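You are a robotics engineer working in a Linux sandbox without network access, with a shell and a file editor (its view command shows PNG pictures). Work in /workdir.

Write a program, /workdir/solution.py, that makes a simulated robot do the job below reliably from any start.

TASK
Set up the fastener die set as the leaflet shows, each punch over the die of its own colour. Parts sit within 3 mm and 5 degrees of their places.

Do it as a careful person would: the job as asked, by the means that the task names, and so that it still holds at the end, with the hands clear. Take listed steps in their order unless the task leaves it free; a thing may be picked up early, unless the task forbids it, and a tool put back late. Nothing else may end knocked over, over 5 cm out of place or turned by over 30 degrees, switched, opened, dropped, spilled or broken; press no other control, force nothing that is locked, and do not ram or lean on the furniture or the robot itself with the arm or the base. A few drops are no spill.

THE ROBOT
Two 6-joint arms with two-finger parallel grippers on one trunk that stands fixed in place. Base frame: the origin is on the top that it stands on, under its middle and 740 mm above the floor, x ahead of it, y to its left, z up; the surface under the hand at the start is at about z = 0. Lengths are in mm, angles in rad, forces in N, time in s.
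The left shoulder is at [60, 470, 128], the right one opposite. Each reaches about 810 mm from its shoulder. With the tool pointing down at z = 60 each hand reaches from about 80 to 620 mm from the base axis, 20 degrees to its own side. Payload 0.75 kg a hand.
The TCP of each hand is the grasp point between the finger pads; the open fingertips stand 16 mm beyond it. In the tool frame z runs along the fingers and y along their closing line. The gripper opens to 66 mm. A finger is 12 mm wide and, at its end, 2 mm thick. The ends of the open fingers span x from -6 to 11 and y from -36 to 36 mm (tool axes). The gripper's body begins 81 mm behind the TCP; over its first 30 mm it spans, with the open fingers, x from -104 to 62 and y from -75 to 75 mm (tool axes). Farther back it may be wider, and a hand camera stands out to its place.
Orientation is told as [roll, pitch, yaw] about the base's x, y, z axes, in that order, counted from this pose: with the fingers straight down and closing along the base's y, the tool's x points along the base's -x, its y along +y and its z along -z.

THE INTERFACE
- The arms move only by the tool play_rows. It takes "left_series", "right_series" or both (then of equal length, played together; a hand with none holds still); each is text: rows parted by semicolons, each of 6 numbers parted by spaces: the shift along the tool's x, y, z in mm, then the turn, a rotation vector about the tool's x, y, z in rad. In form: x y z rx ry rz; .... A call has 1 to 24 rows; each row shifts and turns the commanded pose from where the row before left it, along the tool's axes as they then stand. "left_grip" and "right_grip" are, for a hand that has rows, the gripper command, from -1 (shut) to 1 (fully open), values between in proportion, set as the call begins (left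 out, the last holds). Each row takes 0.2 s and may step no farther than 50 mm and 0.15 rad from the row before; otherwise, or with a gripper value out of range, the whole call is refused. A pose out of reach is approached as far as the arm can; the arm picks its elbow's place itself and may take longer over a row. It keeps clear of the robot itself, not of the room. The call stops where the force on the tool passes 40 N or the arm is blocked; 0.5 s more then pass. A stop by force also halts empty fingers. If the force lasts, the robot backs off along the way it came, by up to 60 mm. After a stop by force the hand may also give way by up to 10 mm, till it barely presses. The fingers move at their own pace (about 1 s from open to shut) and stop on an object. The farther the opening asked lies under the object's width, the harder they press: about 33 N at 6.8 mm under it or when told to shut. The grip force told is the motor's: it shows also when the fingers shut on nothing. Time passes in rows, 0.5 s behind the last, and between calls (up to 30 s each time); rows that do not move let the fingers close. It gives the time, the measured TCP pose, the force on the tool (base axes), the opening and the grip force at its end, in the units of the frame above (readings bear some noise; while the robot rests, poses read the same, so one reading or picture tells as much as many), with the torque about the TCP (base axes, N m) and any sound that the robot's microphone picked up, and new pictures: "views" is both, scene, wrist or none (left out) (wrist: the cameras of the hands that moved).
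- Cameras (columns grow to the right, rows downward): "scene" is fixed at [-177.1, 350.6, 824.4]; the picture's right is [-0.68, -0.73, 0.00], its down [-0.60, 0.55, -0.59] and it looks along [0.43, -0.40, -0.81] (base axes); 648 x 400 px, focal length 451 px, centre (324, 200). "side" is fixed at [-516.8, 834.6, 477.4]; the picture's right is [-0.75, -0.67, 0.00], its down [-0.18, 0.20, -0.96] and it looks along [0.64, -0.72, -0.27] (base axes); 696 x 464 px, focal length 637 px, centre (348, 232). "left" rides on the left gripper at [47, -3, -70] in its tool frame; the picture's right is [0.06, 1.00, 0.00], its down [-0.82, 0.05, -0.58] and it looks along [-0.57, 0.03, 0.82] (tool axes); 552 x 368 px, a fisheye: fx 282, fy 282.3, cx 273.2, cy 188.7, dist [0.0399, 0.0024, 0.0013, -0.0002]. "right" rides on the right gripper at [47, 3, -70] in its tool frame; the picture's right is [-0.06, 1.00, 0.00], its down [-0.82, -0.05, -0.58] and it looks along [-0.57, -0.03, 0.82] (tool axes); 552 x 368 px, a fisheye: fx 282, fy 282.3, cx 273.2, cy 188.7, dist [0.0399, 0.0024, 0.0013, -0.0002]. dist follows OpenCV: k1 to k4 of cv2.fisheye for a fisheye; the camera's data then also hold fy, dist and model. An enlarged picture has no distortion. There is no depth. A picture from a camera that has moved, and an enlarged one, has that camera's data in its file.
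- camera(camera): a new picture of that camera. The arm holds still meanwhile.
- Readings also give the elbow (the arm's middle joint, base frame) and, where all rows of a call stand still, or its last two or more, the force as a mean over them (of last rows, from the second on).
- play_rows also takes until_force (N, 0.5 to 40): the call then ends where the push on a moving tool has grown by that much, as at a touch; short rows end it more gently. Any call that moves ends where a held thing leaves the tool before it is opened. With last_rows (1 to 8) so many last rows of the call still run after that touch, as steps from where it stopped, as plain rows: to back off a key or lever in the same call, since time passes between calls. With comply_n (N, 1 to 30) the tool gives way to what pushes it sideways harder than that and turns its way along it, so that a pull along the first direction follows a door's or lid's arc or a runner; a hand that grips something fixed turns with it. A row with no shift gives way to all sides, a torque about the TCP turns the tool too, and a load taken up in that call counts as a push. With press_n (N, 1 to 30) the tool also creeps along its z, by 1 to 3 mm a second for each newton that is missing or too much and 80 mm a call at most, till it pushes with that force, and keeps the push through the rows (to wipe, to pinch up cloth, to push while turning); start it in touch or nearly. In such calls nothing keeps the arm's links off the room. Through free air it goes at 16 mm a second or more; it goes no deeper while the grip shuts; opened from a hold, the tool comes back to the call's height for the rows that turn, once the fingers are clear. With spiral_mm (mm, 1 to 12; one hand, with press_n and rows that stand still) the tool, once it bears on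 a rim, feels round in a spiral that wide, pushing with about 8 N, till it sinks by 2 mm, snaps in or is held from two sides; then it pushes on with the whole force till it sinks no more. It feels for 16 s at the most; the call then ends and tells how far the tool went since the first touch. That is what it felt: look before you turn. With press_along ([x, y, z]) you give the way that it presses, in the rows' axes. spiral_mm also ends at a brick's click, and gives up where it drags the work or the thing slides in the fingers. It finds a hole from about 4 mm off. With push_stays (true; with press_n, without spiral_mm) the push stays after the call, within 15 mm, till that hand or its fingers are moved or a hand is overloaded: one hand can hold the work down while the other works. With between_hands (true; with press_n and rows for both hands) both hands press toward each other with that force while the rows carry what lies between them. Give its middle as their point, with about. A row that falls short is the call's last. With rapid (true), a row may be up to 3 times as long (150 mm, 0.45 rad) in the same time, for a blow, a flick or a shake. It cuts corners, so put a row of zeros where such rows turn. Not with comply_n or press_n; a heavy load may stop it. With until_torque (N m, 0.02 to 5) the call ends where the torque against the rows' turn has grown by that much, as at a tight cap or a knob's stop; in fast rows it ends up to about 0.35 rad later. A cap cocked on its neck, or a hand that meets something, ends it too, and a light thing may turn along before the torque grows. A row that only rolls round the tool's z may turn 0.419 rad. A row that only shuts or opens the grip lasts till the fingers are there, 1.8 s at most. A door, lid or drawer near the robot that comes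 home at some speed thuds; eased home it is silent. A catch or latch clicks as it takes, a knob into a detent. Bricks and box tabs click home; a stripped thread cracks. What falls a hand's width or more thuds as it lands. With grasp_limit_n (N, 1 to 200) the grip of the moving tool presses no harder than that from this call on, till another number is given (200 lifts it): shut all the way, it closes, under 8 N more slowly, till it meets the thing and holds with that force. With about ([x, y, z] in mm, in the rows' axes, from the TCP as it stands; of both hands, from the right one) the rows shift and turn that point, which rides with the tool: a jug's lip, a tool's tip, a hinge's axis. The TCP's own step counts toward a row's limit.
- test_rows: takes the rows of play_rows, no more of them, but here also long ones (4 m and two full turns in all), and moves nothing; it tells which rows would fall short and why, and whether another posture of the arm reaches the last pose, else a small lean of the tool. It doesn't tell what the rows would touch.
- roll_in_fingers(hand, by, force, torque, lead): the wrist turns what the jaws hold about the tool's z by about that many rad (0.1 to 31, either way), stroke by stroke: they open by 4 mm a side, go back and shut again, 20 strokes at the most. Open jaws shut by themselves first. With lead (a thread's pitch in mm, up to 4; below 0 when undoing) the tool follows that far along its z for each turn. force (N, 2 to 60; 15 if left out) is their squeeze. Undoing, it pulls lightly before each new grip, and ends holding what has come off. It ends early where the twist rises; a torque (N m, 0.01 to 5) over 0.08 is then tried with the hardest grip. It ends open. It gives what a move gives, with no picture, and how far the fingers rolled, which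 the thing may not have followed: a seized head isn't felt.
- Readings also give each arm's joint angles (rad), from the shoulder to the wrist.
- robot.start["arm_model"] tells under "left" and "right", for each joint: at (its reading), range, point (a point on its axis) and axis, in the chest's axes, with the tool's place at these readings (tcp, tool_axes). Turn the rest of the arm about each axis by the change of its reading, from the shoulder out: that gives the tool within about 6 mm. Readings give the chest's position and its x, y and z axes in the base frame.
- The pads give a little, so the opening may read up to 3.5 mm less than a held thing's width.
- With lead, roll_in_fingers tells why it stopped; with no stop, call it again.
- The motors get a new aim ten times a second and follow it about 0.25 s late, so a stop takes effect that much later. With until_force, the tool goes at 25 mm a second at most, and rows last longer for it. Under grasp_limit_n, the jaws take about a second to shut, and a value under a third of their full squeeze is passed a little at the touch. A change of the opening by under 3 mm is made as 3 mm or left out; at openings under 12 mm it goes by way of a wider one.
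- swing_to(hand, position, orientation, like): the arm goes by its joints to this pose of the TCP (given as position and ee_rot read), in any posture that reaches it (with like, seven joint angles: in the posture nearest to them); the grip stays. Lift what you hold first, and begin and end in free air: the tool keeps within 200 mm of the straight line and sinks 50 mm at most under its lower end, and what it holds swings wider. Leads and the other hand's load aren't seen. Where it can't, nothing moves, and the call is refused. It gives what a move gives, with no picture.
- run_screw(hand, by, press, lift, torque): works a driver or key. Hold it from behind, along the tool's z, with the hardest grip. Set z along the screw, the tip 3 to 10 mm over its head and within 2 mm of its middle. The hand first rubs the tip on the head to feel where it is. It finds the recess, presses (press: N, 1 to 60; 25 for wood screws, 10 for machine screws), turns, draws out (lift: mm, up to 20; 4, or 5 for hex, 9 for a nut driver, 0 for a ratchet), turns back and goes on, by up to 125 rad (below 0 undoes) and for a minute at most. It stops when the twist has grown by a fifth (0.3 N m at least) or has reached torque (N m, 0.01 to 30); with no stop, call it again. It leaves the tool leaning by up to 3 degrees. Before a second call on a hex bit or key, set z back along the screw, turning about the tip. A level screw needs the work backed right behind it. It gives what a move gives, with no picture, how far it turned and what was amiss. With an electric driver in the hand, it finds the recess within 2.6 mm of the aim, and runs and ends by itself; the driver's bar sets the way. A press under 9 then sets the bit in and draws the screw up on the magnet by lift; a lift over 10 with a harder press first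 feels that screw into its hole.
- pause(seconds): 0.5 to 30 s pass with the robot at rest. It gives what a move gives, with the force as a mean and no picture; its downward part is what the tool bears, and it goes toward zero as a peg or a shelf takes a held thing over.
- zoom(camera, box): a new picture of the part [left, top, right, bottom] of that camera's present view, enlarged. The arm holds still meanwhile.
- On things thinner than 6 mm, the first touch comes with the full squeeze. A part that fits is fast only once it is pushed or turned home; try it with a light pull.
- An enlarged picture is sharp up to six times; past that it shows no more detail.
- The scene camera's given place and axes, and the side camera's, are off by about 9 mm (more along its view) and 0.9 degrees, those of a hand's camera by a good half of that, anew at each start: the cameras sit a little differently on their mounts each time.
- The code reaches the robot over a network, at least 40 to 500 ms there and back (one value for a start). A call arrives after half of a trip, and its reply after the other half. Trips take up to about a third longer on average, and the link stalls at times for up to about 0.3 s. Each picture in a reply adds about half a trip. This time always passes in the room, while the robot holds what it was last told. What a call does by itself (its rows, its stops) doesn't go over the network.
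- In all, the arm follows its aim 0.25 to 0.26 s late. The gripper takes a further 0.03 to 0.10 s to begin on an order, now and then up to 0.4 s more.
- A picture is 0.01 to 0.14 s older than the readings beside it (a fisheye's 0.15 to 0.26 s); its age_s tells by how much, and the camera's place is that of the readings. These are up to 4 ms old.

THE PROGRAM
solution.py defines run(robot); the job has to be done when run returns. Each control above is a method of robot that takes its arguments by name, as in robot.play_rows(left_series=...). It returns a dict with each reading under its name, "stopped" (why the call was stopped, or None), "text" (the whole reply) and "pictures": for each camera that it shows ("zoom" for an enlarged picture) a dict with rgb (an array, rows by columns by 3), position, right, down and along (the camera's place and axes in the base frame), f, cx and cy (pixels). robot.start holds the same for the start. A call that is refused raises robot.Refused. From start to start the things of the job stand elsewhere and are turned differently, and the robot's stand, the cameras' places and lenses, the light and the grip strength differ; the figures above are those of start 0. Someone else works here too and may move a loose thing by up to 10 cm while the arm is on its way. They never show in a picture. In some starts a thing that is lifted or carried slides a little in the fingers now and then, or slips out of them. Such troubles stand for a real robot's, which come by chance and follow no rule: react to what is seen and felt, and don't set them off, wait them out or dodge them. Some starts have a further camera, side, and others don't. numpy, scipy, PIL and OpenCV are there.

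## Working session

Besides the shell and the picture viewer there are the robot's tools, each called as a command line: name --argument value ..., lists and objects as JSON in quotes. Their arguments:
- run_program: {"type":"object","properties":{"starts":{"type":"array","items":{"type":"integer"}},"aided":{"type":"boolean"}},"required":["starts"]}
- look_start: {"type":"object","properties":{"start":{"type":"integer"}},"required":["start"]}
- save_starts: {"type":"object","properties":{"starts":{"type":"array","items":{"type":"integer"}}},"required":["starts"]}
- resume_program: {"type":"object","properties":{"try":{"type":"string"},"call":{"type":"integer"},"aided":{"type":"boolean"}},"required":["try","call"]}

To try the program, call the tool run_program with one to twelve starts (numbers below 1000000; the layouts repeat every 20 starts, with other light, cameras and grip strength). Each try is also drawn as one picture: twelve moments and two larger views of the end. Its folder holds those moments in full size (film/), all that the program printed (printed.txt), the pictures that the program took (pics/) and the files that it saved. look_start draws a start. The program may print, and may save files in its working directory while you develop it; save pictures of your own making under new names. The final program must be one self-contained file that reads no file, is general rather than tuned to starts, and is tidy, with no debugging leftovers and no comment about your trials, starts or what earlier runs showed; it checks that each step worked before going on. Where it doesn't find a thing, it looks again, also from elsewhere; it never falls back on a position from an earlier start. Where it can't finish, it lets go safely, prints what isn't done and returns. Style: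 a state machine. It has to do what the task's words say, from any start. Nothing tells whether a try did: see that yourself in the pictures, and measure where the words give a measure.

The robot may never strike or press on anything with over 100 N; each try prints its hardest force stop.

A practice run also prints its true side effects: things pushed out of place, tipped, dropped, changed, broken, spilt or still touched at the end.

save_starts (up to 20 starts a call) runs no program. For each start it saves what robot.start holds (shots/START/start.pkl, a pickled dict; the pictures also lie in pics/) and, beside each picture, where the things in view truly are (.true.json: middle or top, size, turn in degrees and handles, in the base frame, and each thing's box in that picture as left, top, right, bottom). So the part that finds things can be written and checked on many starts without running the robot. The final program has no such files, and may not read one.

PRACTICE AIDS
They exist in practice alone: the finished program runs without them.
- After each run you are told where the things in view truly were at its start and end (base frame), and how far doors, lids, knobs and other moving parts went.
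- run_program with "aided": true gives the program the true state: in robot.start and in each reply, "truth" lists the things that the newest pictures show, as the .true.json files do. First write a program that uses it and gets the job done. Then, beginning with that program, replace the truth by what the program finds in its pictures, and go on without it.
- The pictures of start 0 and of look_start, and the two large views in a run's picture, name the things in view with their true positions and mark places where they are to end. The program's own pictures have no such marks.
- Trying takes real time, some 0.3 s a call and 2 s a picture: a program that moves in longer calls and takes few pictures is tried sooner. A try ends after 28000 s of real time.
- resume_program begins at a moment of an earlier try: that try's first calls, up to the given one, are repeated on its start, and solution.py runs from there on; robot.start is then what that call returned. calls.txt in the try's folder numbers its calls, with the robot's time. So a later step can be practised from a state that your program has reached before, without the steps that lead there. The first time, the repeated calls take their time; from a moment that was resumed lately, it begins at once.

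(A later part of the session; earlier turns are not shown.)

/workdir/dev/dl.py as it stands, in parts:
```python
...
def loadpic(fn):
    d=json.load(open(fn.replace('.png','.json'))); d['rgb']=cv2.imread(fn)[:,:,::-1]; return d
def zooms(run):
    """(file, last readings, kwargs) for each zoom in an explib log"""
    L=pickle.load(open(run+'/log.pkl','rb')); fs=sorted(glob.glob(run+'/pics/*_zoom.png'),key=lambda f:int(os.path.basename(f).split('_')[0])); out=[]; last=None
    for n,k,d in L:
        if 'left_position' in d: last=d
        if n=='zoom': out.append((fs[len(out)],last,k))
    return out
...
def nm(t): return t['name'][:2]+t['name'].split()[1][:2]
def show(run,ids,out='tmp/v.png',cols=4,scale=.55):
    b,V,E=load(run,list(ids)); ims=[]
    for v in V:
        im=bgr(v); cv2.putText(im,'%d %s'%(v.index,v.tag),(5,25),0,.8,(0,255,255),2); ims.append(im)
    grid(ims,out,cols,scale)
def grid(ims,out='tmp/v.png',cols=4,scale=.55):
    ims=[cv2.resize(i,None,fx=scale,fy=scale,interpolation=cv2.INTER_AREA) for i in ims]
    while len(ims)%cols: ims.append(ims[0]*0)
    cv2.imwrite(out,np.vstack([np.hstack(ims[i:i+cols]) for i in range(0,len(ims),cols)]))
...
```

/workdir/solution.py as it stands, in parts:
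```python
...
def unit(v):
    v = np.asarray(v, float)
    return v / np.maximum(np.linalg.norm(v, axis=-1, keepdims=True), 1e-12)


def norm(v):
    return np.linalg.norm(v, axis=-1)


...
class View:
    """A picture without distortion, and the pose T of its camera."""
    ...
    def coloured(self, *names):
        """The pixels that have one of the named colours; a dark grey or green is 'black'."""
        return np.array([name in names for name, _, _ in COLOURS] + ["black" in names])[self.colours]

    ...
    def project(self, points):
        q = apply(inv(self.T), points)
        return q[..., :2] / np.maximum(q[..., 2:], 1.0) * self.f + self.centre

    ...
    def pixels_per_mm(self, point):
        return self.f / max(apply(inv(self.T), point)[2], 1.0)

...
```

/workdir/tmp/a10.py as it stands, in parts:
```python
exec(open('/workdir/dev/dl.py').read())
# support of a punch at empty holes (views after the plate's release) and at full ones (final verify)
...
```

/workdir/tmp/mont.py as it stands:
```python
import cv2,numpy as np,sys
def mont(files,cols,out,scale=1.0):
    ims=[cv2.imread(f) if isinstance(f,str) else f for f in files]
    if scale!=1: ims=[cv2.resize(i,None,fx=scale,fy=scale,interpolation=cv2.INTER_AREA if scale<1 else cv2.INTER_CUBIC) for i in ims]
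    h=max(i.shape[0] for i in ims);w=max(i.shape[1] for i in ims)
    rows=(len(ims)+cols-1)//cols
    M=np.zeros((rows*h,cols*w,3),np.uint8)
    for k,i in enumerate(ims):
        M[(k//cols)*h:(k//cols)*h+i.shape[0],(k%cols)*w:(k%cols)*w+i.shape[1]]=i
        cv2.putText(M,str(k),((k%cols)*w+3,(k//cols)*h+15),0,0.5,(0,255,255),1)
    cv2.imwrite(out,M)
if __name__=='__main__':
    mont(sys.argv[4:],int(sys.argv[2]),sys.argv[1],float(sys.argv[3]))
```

run_program --starts '[7010,7011,7012,7013,7014]'

```text
start 7010: the program ran to its end; ended at 1112 s after 590 calls; force stops 0; side effects: none; picture: runs/033_start7010/film.png
truly, at the start (base frame, mm): snap die middle [232.0, -10.0, 12.0], turned -69.0 degrees; snap punch middle [523.0, -259.0, 19.0], turned 28.0 degrees; eyelet die middle [285.0, -126.0, 12.0], turned 99.0 degrees; eyelet punch middle [238.0, -98.0, 19.0], turned -53.0 degrees; rivet die middle [340.0, -176.0, 12.0], turned 27.0 degrees; rivet punch middle [189.0, -66.0, 19.0], turned 67.0 degrees; die spring middle [86.0, 47.0, 20.0], turned -173.0 degrees; die spring middle [12.0, 202.0, 20.0], turned -153.0 degrees; punch plate middle [290.0, -455.0, 10.0], turned 105.0 degrees; plate rest middle [288.0, -393.0, 6.0], turned -24.0 degrees; punch holder middle [417.0, -276.0, 17.0], turned -45.0 degrees; leaflet middle [673.0, 305.0, 133.0], turned 135.0 degrees; reel cheek middle [693.0, 608.0, 9.0], turned 135.0 degrees
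truly, at the end (base frame, mm): snap die middle [167.0, -152.0, 24.0], turned -9.0 degrees; snap punch middle [168.0, -153.0, 72.0], turned 116.0 degrees; eyelet die middle [191.0, -177.0, 24.0], turned 67.0 degrees; eyelet punch middle [192.0, -176.0, 72.0], turned 3.0 degrees; rivet die middle [215.0, -201.0, 24.0], turned -68.0 degrees; rivet punch middle [216.0, -200.0, 72.0], turned 106.0 degrees; die spring middle [239.0, -224.0, 42.0], turned -166.0 degrees; die spring middle [143.0, -129.0, 42.0], turned -11.0 degrees; punch plate middle [191.0, -177.0, 69.0], turned -45.0 degrees; plate rest middle [288.0, -393.0, 6.0], turned -24.0 degrees; punch holder middle [417.0, -276.0, 17.0], turned -45.0 degrees
The die set is set up.

start 7011: the program ran to its end; ended at 1159 s after 648 calls; force stops 0; side effects: none; picture: runs/033_start7011/film.png
truly, at the start (base frame, mm): snap die middle [357.0, 96.0, 12.0], turned -8.0 degrees; snap punch middle [476.0, -106.0, 19.0], turned 18.0 degrees; eyelet die middle [218.0, 54.0, 12.0], turned -179.0 degrees; eyelet punch middle [156.0, -132.0, 19.0], turned 143.0 degrees; rivet die middle [450.0, 96.0, 12.0], turned -106.0 degrees; rivet punch middle [430.0, -123.0, 19.0], turned -136.0 degrees; die spring middle [416.0, 12.0, 20.0], turned 131.0 degrees; die spring middle [127.0, 123.0, 20.0], turned 125.0 degrees; punch plate middle [459.0, -279.0, 7.0], turned -91.0 degrees; plate rest middle [211.0, -224.0, 6.0], turned -69.0 degrees; punch holder middle [400.0, -290.0, 17.0], turned -90.0 degrees; leaflet middle [608.0, 61.0, 133.0], turned -88.0 degrees
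truly, at the end (base frame, mm): snap die middle [310.0, -26.0, 24.0], turned 116.0 degrees; snap punch middle [310.0, -26.0, 72.0], turned 30.0 degrees; eyelet die middle [310.0, -60.0, 24.0], turned 169.0 degrees; eyelet punch middle [311.0, -60.0, 72.0], turned -45.0 degrees; rivet die middle [310.0, -94.0, 24.0], turned 57.0 degrees; rivet punch middle [311.0, -94.0, 72.0], turned -116.0 degrees; die spring middle [310.0, -128.0, 42.0], turned -180.0 degrees; die spring middle [310.0, 8.0, 42.0], turned 142.0 degrees; punch plate middle [310.0, -60.0, 69.0], turned -90.0 degrees; punch holder middle [400.0, -290.0, 17.0], turned -90.0 degrees; plate rest middle [211.0, -224.0, 6.0], turned -69.0 degrees
The die set is set up.

start 7012: the program ran to its end; ended at 1003 s after 577 calls; force stops 0; side effects: none; picture: runs/033_start7012/film.png
truly, at the start (base frame, mm): snap die middle [387.0, 138.0, 12.0], turned 114.0 degrees; snap punch middle [235.0, -223.0, 19.0], turned -11.0 degrees; eyelet die middle [260.0, -28.0, 12.0], turned 134.0 degrees; eyelet punch middle [222.0, -133.0, 19.0], turned 176.0 degrees; rivet die middle [185.0, -63.0, 12.0], turned 64.0 degrees; rivet punch middle [314.0, -159.0, 31.0], turned -40.0 degrees; die spring middle [176.0, 6.0, 20.0], turned 133.0 degrees; die spring middle [259.0, 104.0, 20.0], turned -101.0 degrees; punch plate middle [267.0, -326.0, 15.0], turned 171.0 degrees; punch holder middle [400.0, -290.0, 17.0], turned -90.0 degrees; plate rest middle [329.0, -295.0, 6.0], turned -86.0 degrees; leaflet middle [633.0, -56.0, 133.0], turned -101.0 degrees
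truly, at the end (base frame, mm): snap die middle [310.0, -26.0, 24.0], turned -109.0 degrees; snap punch middle [310.0, -26.0, 72.0], turned 2.0 degrees; eyelet die middle [310.0, -60.0, 24.0], turned 28.0 degrees; eyelet punch middle [310.0, -60.0, 72.0], turned -175.0 degrees; rivet die middle [310.0, -94.0, 24.0], turned -96.0 degrees; rivet punch middle [310.0, -94.0, 72.0], turned -29.0 degrees; die spring middle [310.0, -128.0, 42.0], turned 140.0 degrees; die spring middle [310.0, 8.0, 42.0], turned -94.0 degrees; punch plate middle [310.0, -60.0, 69.0], turned 90.0 degrees; plate rest middle [329.0, -295.0, 6.0], turned -86.0 degrees; punch holder middle [400.0, -290.0, 17.0], turned -90.0 degrees
The die set is set up.

start 7013: the program ran to its end; ended at 932 s after 563 calls; force stops 0; side effects: none; picture: runs/033_start7013/film.png
truly, at the start (base frame, mm): snap die middle [416.0, -46.0, 12.0], turned -128.0 degrees; snap punch middle [-235.0, 286.0, 19.0], turned 125.0 degrees; eyelet die middle [127.0, -7.0, 12.0], turned 100.0 degrees; eyelet punch middle [104.0, -53.0, 19.0], turned -90.0 degrees; rivet die middle [245.0, -42.0, 12.0], turned 44.0 degrees; rivet punch middle [-67.0, 100.0, 19.0], turned -141.0 degrees; die spring middle [153.0, -105.0, 20.0], turned -58.0 degrees; die spring middle [279.0, -238.0, 20.0], turned 100.0 degrees; punch plate middle [83.0, 252.0, 13.0], turned 25.0 degrees
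truly, at the end (base frame, mm): snap die middle [116.0, 82.0, 24.0], turned -87.0 degrees; snap punch middle [116.0, 81.0, 72.0], turned -144.0 degrees; eyelet die middle [92.0, 106.0, 24.0], turned -150.0 degrees; eyelet punch middle [92.0, 106.0, 72.0], turned -71.0 degrees; rivet die middle [68.0, 130.0, 24.0], turned -107.0 degrees; rivet punch middle [68.0, 130.0, 72.0], turned 26.0 degrees; die spring middle [140.0, 57.0, 42.0], turned -39.0 degrees; die spring middle [44.0, 154.0, 42.0], turned -100.0 degrees; punch plate middle [92.0, 106.0, 69.0], turned 135.0 degrees
The die set is set up.

start 7014: the program ran to its end; ended at 1034 s after 628 calls; force stops 0; side effects: none; picture: runs/033_start7014/film.png
truly, at the start (base frame, mm): snap die middle [297.0, -111.0, 12.0], turned -49.0 degrees; snap punch middle [523.0, -306.0, 19.0], turned -62.0 degrees; eyelet die middle [206.0, -31.0, 12.0], turned -17.0 degrees; eyelet punch middle [212.0, -341.0, 19.0], turned 10.0 degrees; rivet die middle [335.0, -198.0, 12.0], turned 41.0 degrees; rivet punch middle [447.0, -423.0, 19.0], turned 132.0 degrees; die spring middle [80.0, 140.0, 20.0], turned -139.0 degrees; die spring middle [-127.0, 93.0, 20.0], turned 75.0 degrees; punch plate middle [297.0, -402.0, 16.0], turned 59.0 degrees; plate rest middle [341.0, -395.0, 6.0], turned -36.0 degrees; punch holder middle [417.0, -276.0, 17.0], turned -45.0 degrees; leaflet middle [367.0, 118.0, 133.0], turned -46.0 degrees
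truly, at the end (base frame, mm): snap die middle [167.0, -153.0, 24.0], turned 29.0 degrees; snap punch middle [167.0, -152.0, 72.0], turned -131.0 degrees; eyelet die middle [191.0, -177.0, 24.0], turned -107.0 degrees; eyelet punch middle [191.0, -177.0, 72.0], turned -69.0 degrees; rivet die middle [215.0, -201.0, 24.0], turned -46.0 degrees; rivet punch middle [215.0, -201.0, 72.0], turned 75.0 degrees; die spring middle [143.0, -128.0, 42.0], turned 112.0 degrees; die spring middle [239.0, -224.0, 42.0], turned 174.0 degrees; punch plate middle [191.0, -177.0, 69.0], turned 135.0 degrees; plate rest middle [341.0, -395.0, 6.0], turned -36.0 degrees; punch holder middle [417.0, -276.0, 17.0], turned -45.0 degrees; leaflet middle [367.0, 118.0, 133.0], turned -46.0 degrees
APPROACH: the rivet die is not where it was
The die set is set up.
```

run_program --starts '[7015,7016,7017,7018,7019]'

```text
start 7015: the program ran to its end; ended at 1156 s after 684 calls; force stops 0; side effects: none; picture: runs/034_start7015/film.png
truly, at the start (base frame, mm): snap die middle [206.0, 301.0, 12.0], turned 158.0 degrees; snap punch middle [261.0, -334.0, 9.0], turned -45.0 degrees; eyelet die middle [7.0, 195.0, 12.0], turned 149.0 degrees; eyelet punch middle [215.0, 75.0, 31.0], turned 147.0 degrees; rivet die middle [271.0, -81.0, 12.0], turned 53.0 degrees; rivet punch middle [146.0, -156.0, 19.0], turned -114.0 degrees; die spring middle [259.0, 137.0, 20.0], turned -47.0 degrees; die spring middle [272.0, -6.0, 20.0], turned -172.0 degrees; punch plate middle [201.0, -250.0, 19.0], turned -94.0 degrees; punch holder middle [337.0, -197.0, 17.0], turned -98.0 degrees; leaflet middle [533.0, -15.0, 133.0], turned -91.0 degrees; plate rest middle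 [201.0, -250.0, 6.0], turned -94.0 degrees
truly, at the end (base frame, mm): snap die middle [210.0, 74.0, 24.0], turned -60.0 degrees; snap punch middle [210.0, 74.0, 72.0], turned 79.0 degrees; eyelet die middle [210.0, 40.0, 24.0], turned -165.0 degrees; eyelet punch middle [210.0, 40.0, 72.0], turned 124.0 degrees; rivet die middle [210.0, 6.0, 24.0], turned -48.0 degrees; rivet punch middle [210.0, 6.0, 72.0], turned -100.0 degrees; die spring middle [210.0, 108.0, 42.0], turned 24.0 degrees; die spring middle [210.0, -28.0, 42.0], turned 84.0 degrees; punch plate middle [210.0, 40.0, 69.0], turned 90.0 degrees; plate rest middle [200.0, -250.0, 6.0], turned -94.0 degrees; punch holder middle [337.0, -197.0, 17.0], turned -98.0 degrees
The die set is set up.

start 7016: the program ran to its end; ended at 1304 s after 761 calls; force stops 0; side effects: none; picture: runs/034_start7016/film.png
truly, at the start (base frame, mm): snap die middle [207.0, 240.0, 12.0], turned -91.0 degrees; snap punch middle [404.0, -4.0, 19.0], turned 154.0 degrees; eyelet die middle [399.0, -80.0, 12.0], turned 138.0 degrees; eyelet punch middle [398.0, -181.0, 19.0], turned 113.0 degrees; rivet die middle [399.0, 75.0, 12.0], turned 120.0 degrees; rivet punch middle [456.0, -131.0, 19.0], turned 115.0 degrees; die spring middle [148.0, 271.0, 20.0], turned 164.0 degrees; die spring middle [150.0, 11.0, 20.0], turned 128.0 degrees; punch plate middle [116.0, -243.0, 13.0], turned -153.0 degrees; leaflet middle [616.0, -26.0, 133.0], turned -97.0 degrees; plate rest middle [231.0, -234.0, 6.0], turned -52.0 degrees; punch holder middle [400.0, -290.0, 17.0], turned -90.0 degrees
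truly, at the end (base frame, mm): snap die middle [310.0, -26.0, 24.0], turned 51.0 degrees; snap punch middle [310.0, -26.0, 72.0], turned -167.0 degrees; eyelet die middle [310.0, -60.0, 24.0], turned 102.0 degrees; eyelet punch middle [310.0, -60.0, 72.0], turned 156.0 degrees; rivet die middle [310.0, -94.0, 24.0], turned -75.0 degrees; rivet punch middle [310.0, -94.0, 72.0], turned 26.0 degrees; die spring middle [310.0, 8.0, 42.0], turned -32.0 degrees; die spring middle [310.0, -128.0, 42.0], turned 157.0 degrees; punch plate middle [310.0, -60.0, 69.0], turned -90.0 degrees; punch holder middle [400.0, -290.0, 17.0], turned -90.0 degrees; plate rest middle [231.0, -234.0, 6.0], turned -52.0 degrees
APPROACH: the snap die is not where it was
CARRY: the right arm was stopped: stopped in row 13 (right hand): the held thing left the tool; the commanded pose is now the measured one
INSERT: the snap punch did not slide into its seat
The die set is set up.

start 7017: the program ran to its end; ended at 1119 s after 621 calls; force stops 0; side effects: none; picture: runs/034_start7017/film.png
truly, at the start (base frame, mm): snap die middle [226.0, 45.0, 12.0], turned 49.0 degrees; snap punch middle [530.0, -317.0, 19.0], turned 28.0 degrees; eyelet die middle [96.0, -80.0, 12.0], turned 129.0 degrees; eyelet punch middle [325.0, -211.0, 19.0], turned 111.0 degrees; rivet die middle [88.0, 128.0, 12.0], turned 34.0 degrees; rivet punch middle [303.0, -81.0, 19.0], turned -104.0 degrees; die spring middle [305.0, -162.0, 20.0], turned 34.0 degrees; die spring middle [-2.0, 129.0, 20.0], turned -79.0 degrees; punch plate middle [350.0, -436.0, 18.0], turned 175.0 degrees; plate rest middle [287.0, -439.0, 6.0], turned -18.0 degrees; punch holder middle [417.0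, -276.0, 17.0], turned -45.0 degrees
truly, at the end (base frame, mm): snap die middle [167.0, -152.0, 24.0], turned 99.0 degrees; snap punch middle [167.0, -152.0, 72.0], turned 129.0 degrees; eyelet die middle [191.0, -177.0, 24.0], turned 132.0 degrees; eyelet punch middle [191.0, -177.0, 72.0], turned -164.0 degrees; rivet die middle [215.0, -201.0, 24.0], turned 10.0 degrees; rivet punch middle [215.0, -200.0, 72.0], turned -29.0 degrees; die spring middle [239.0, -225.0, 42.0], turned 66.0 degrees; die spring middle [143.0, -128.0, 42.0], turned -159.0 degrees; punch plate middle [191.0, -177.0, 69.0], turned -45.0 degrees; plate rest middle [286.0, -439.0, 6.0], turned -18.0 degrees; punch holder middle [417.0, -276.0, 17.0], turned -45.0 degrees
INSERT: the snap die did not slide into its seat
The die set is set up.

start 7018: the program ran to its end; ended at 987 s after 581 calls; force stops 0; side effects: none; picture: runs/034_start7018/film.png
truly, at the start (base frame, mm): snap die middle [379.0, 127.0, 12.0], turned 87.0 degrees; snap punch middle [456.0, -20.0, 19.0], turned 57.0 degrees; eyelet die middle [257.0, 200.0, 12.0], turned -6.0 degrees; eyelet punch middle [485.0, -197.0, 19.0], turned -82.0 degrees; rivet die middle [490.0, -134.0, 12.0], turned 120.0 degrees; rivet punch middle [302.0, -207.0, 19.0], turned 121.0 degrees; die spring middle [472.0, 43.0, 20.0], turned 101.0 degrees; die spring middle [247.0, 151.0, 20.0], turned -67.0 degrees; punch plate middle [164.0, -216.0, 19.0], turned -71.0 degrees; punch holder middle [400.0, -290.0, 17.0], turned -90.0 degrees; plate rest middle [175.0, -192.0, 6.0], turned -53.0 degrees; leaflet middle [645.0, -39.0, 133.0], turned -89.0 degrees
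truly, at the end (base frame, mm): snap die middle [310.0, -26.0, 24.0], turned -142.0 degrees; snap punch middle [310.0, -26.0, 72.0], turned 114.0 degrees; eyelet die middle [310.0, -60.0, 24.0], turned -131.0 degrees; eyelet punch middle [310.0, -59.0, 72.0], turned -51.0 degrees; rivet die middle [310.0, -94.0, 24.0], turned -11.0 degrees; rivet punch middle [310.0, -94.0, 72.0], turned 131.0 degrees; die spring middle [310.0, 8.0, 42.0], turned 83.0 degrees; die spring middle [310.0, -128.0, 42.0], turned -140.0 degrees; punch plate middle [310.0, -60.0, 69.0], turned -90.0 degrees; punch holder middle [400.0, -290.0, 17.0], turned -90.0 degrees; plate rest middle [175.0, -192.0, 6.0], turned -53.0 degrees
The die set is set up.

start 7019: the program ran to its end; ended at 924 s after 571 calls; force stops 0; side effects: none; picture: runs/034_start7019/film.png
truly, at the start (base frame, mm): snap die middle [260.0, 36.0, 12.0], turned 154.0 degrees; snap punch middle [146.0, -293.0, 24.0], turned -56.0 degrees; eyelet die middle [302.0, 9.0, 12.0], turned -131.0 degrees; eyelet punch middle [177.0, -352.0, 19.0], turned 43.0 degrees; rivet die middle [27.0, -215.0, 12.0], turned 120.0 degrees; rivet punch middle [322.0, -191.0, 19.0], turned -168.0 degrees; die spring middle [290.0, 146.0, 20.0], turned -170.0 degrees; die spring middle [268.0, 205.0, 20.0], turned 26.0 degrees; punch plate middle [252.0, -127.0, 7.0], turned 90.0 degrees; leaflet middle [487.0, -67.0, 133.0], turned -86.0 degrees; punch holder middle [250.0, -340.0, 17.0], turned -90.0 degrees; plate rest middle [141.0, -308.0, 6.0], turned -90.0 degrees
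truly, at the end (base frame, mm): snap die middle [160.0, -76.0, 24.0], turned -174.0 degrees; snap punch middle [160.0, -76.0, 72.0], turned -53.0 degrees; eyelet die middle [160.0, -110.0, 24.0], turned -132.0 degrees; eyelet punch middle [160.0, -110.0, 72.0], turned -120.0 degrees; rivet die middle [160.0, -144.0, 24.0], turned -75.0 degrees; rivet punch middle [160.0, -144.0, 72.0], turned -128.0 degrees; die spring middle [160.0, -178.0, 42.0], turned 51.0 degrees; die spring middle [160.0, -42.0, 42.0], turned -3.0 degrees; punch plate middle [160.0, -110.0, 69.0], turned 90.0 degrees; punch holder middle [250.0, -340.0, 17.0], turned -90.0 degrees; plate rest middle [141.0, -308.0, 6.0], turned -90.0 degrees
The die set is set up.
```

```bash
cd /workdir && cat > tmp/fin.py <<'E'
exec(open('/workdir/dev/dl.py').read())
C={7010:(191,-177),7011:(310,-60),7012:(310,-60),7013:(92,106),7014:(191,-177),7015:(210,40),7016:(310,-60),7017:(191,-177),7018:(310,-60),7019:(160,-110)}
a,z=[],[]
for s,c in C.items():
    R=glob.glob('runs/03[34]_start%d'%s)[0]
    fs=sorted(glob.glob(R+'/pics/*_zoom.png'),key=lambda f:int(os.path.basename(f).split('_')[0]))
    cand=[]
    for i,f in enumerate(fs):
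        if i<80: continue
        v=View(loadpic(f)); P=np.r_[c,45.]
        if norm(v.project(P)-276)<130 and 1.5<v.pixels_per_mm(P)<3.4:
            m=np.s_[150:400,150:400]
            if v.coloured('red')[m].mean()<.03 and v.coloured('blue').mean()>.012: cand.append((i,v,P))
    i,v,P=max(cand[-3:],key=lambda t:unit(t[1].T[:3,3]-t[2])[2])
    ys,xs=np.nonzero(v.coloured('brass')[130:420,130:420]); cx,cy=(int(np.median(xs))+130,int(np.median(ys))+130) if len(xs) else (276,276)
    im=cv2.resize(v.rgb[cy-125:cy+125,cx-125:cx+125,::-1],(552,552),interpolation=cv2.INTER_CUBIC); cv2.putText(im,'%d #%d'%(s,i),(5,40),0,1.3,(0,255,255),3); a.append(im)
    im=max((cv2.imread(f) for f in fs[-3:]),key=lambda im:((im[...,0].astype(int)-im[...,2])>40).sum()); cv2.putText(im,'%d end'%s,(5,40),0,1.3,(0,255,255),3); z.append(im)
grid(a[:5]+z[:5]+a[5:]+z[5:],'tmp/v.png',5,.62)
E
python tmp/fin.py; md5sum solution.py; cmp solution.py runs/034_start7019/solution.py; grep -nE "open\(|pickle|truth|imwrite|imread|TODO|debug" solution.py; head -22 solution.py
```

```text
7188bf4c350b1b8f1c24a6f0a97fb97b  solution.py
"""Sets up the fastener die set in the leaflet's order: three dies, two springs, the punch plate, three punches.

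The hand cameras find the fixed die base, calibrate both arms against it and map the table. Each part is then
sighted again just before it is grasped, measured in the fingers, lowered into its seat and looked at once more.
The state machine that does this is the class Job, at the end. Lengths are in mm, angles in rad, and a pose is
a 4 x 4 matrix.
"""

import contextlib
import enum
import functools
import itertools

import cv2
import numpy as np
from scipy.optimize import differential_evolution
from scipy.spatial.transform import Rotation

# ---------------------------------------------------------------- geometry

EX, EY, EZ = np.eye(3)
DEG = np.pi / 180
```

View /workdir/tmp/v.png

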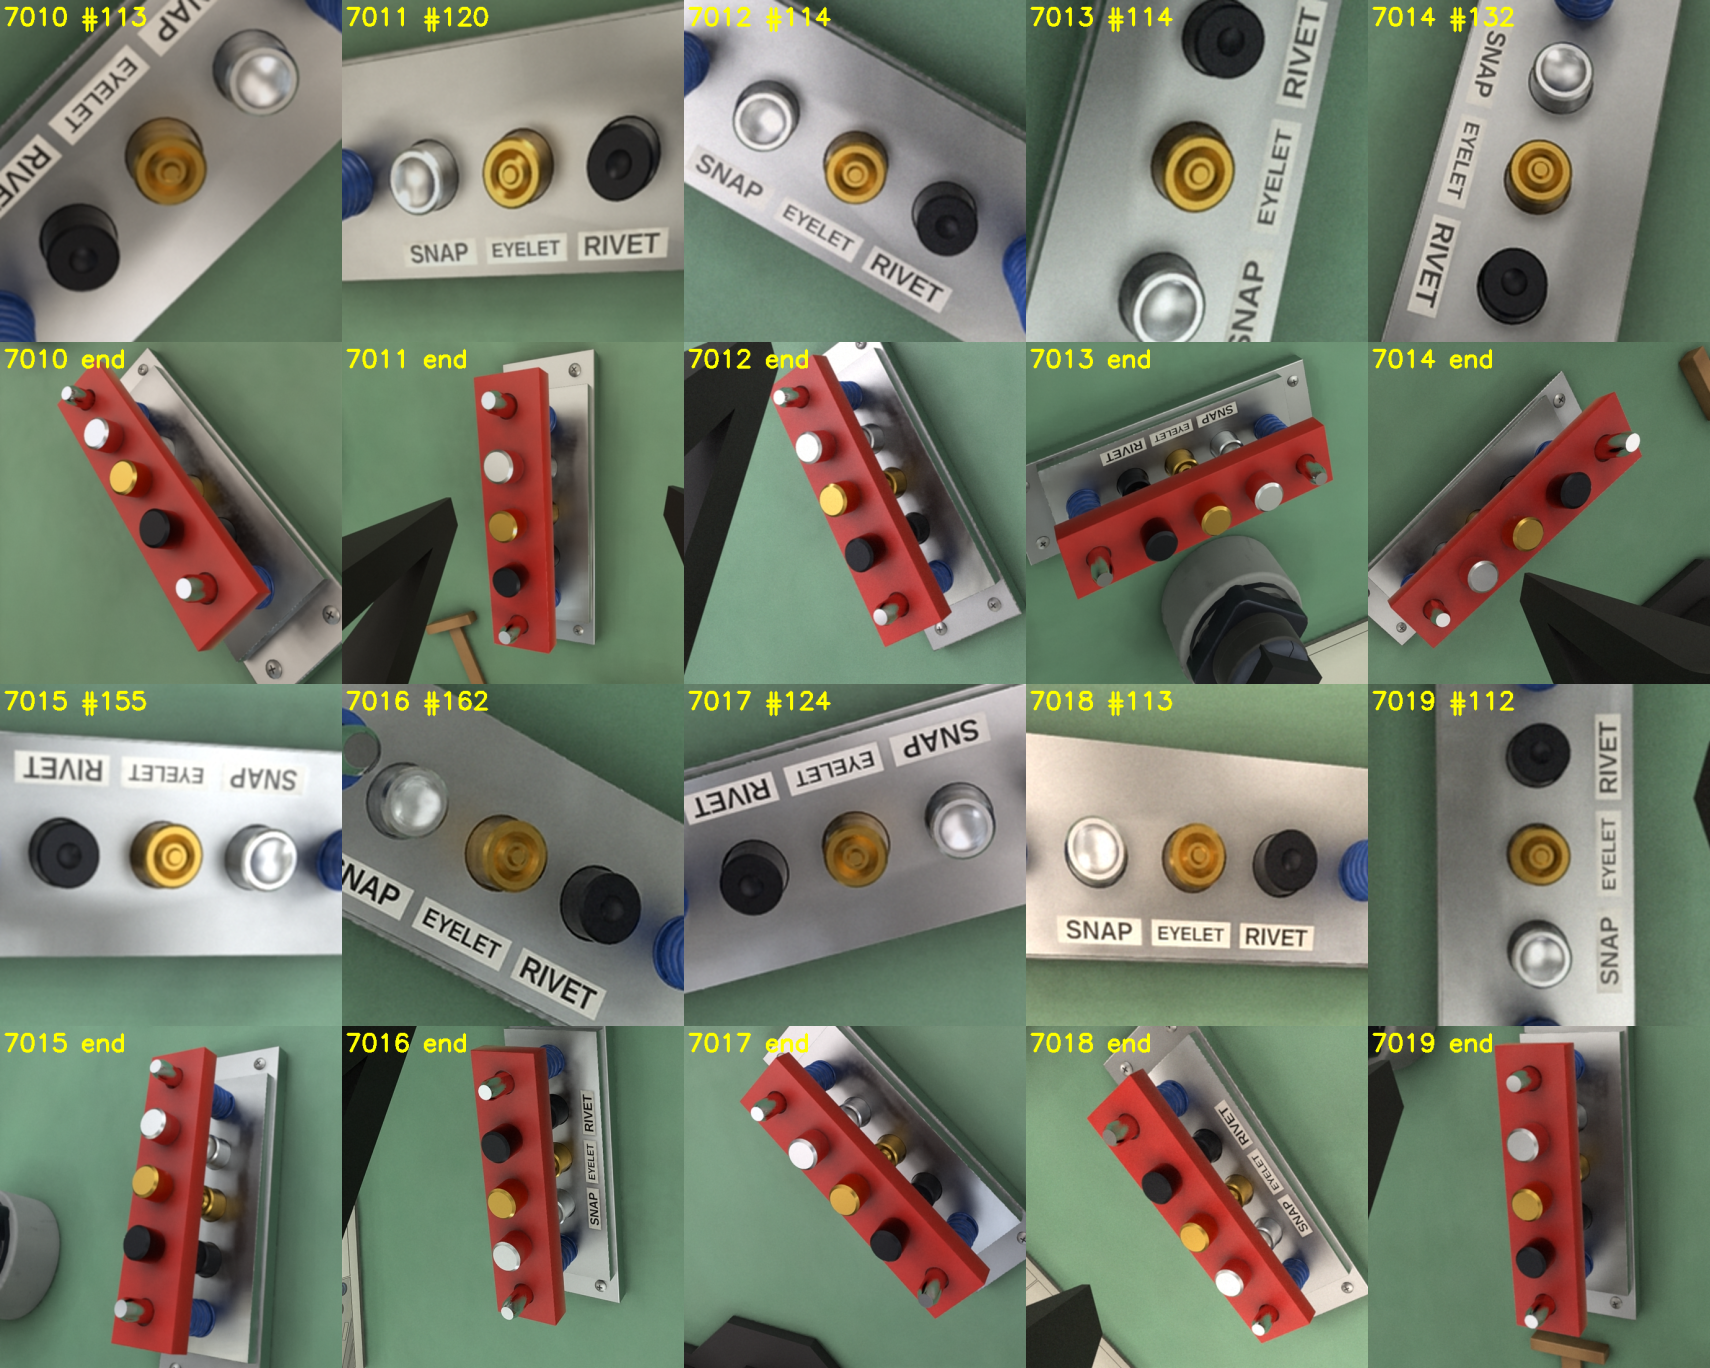

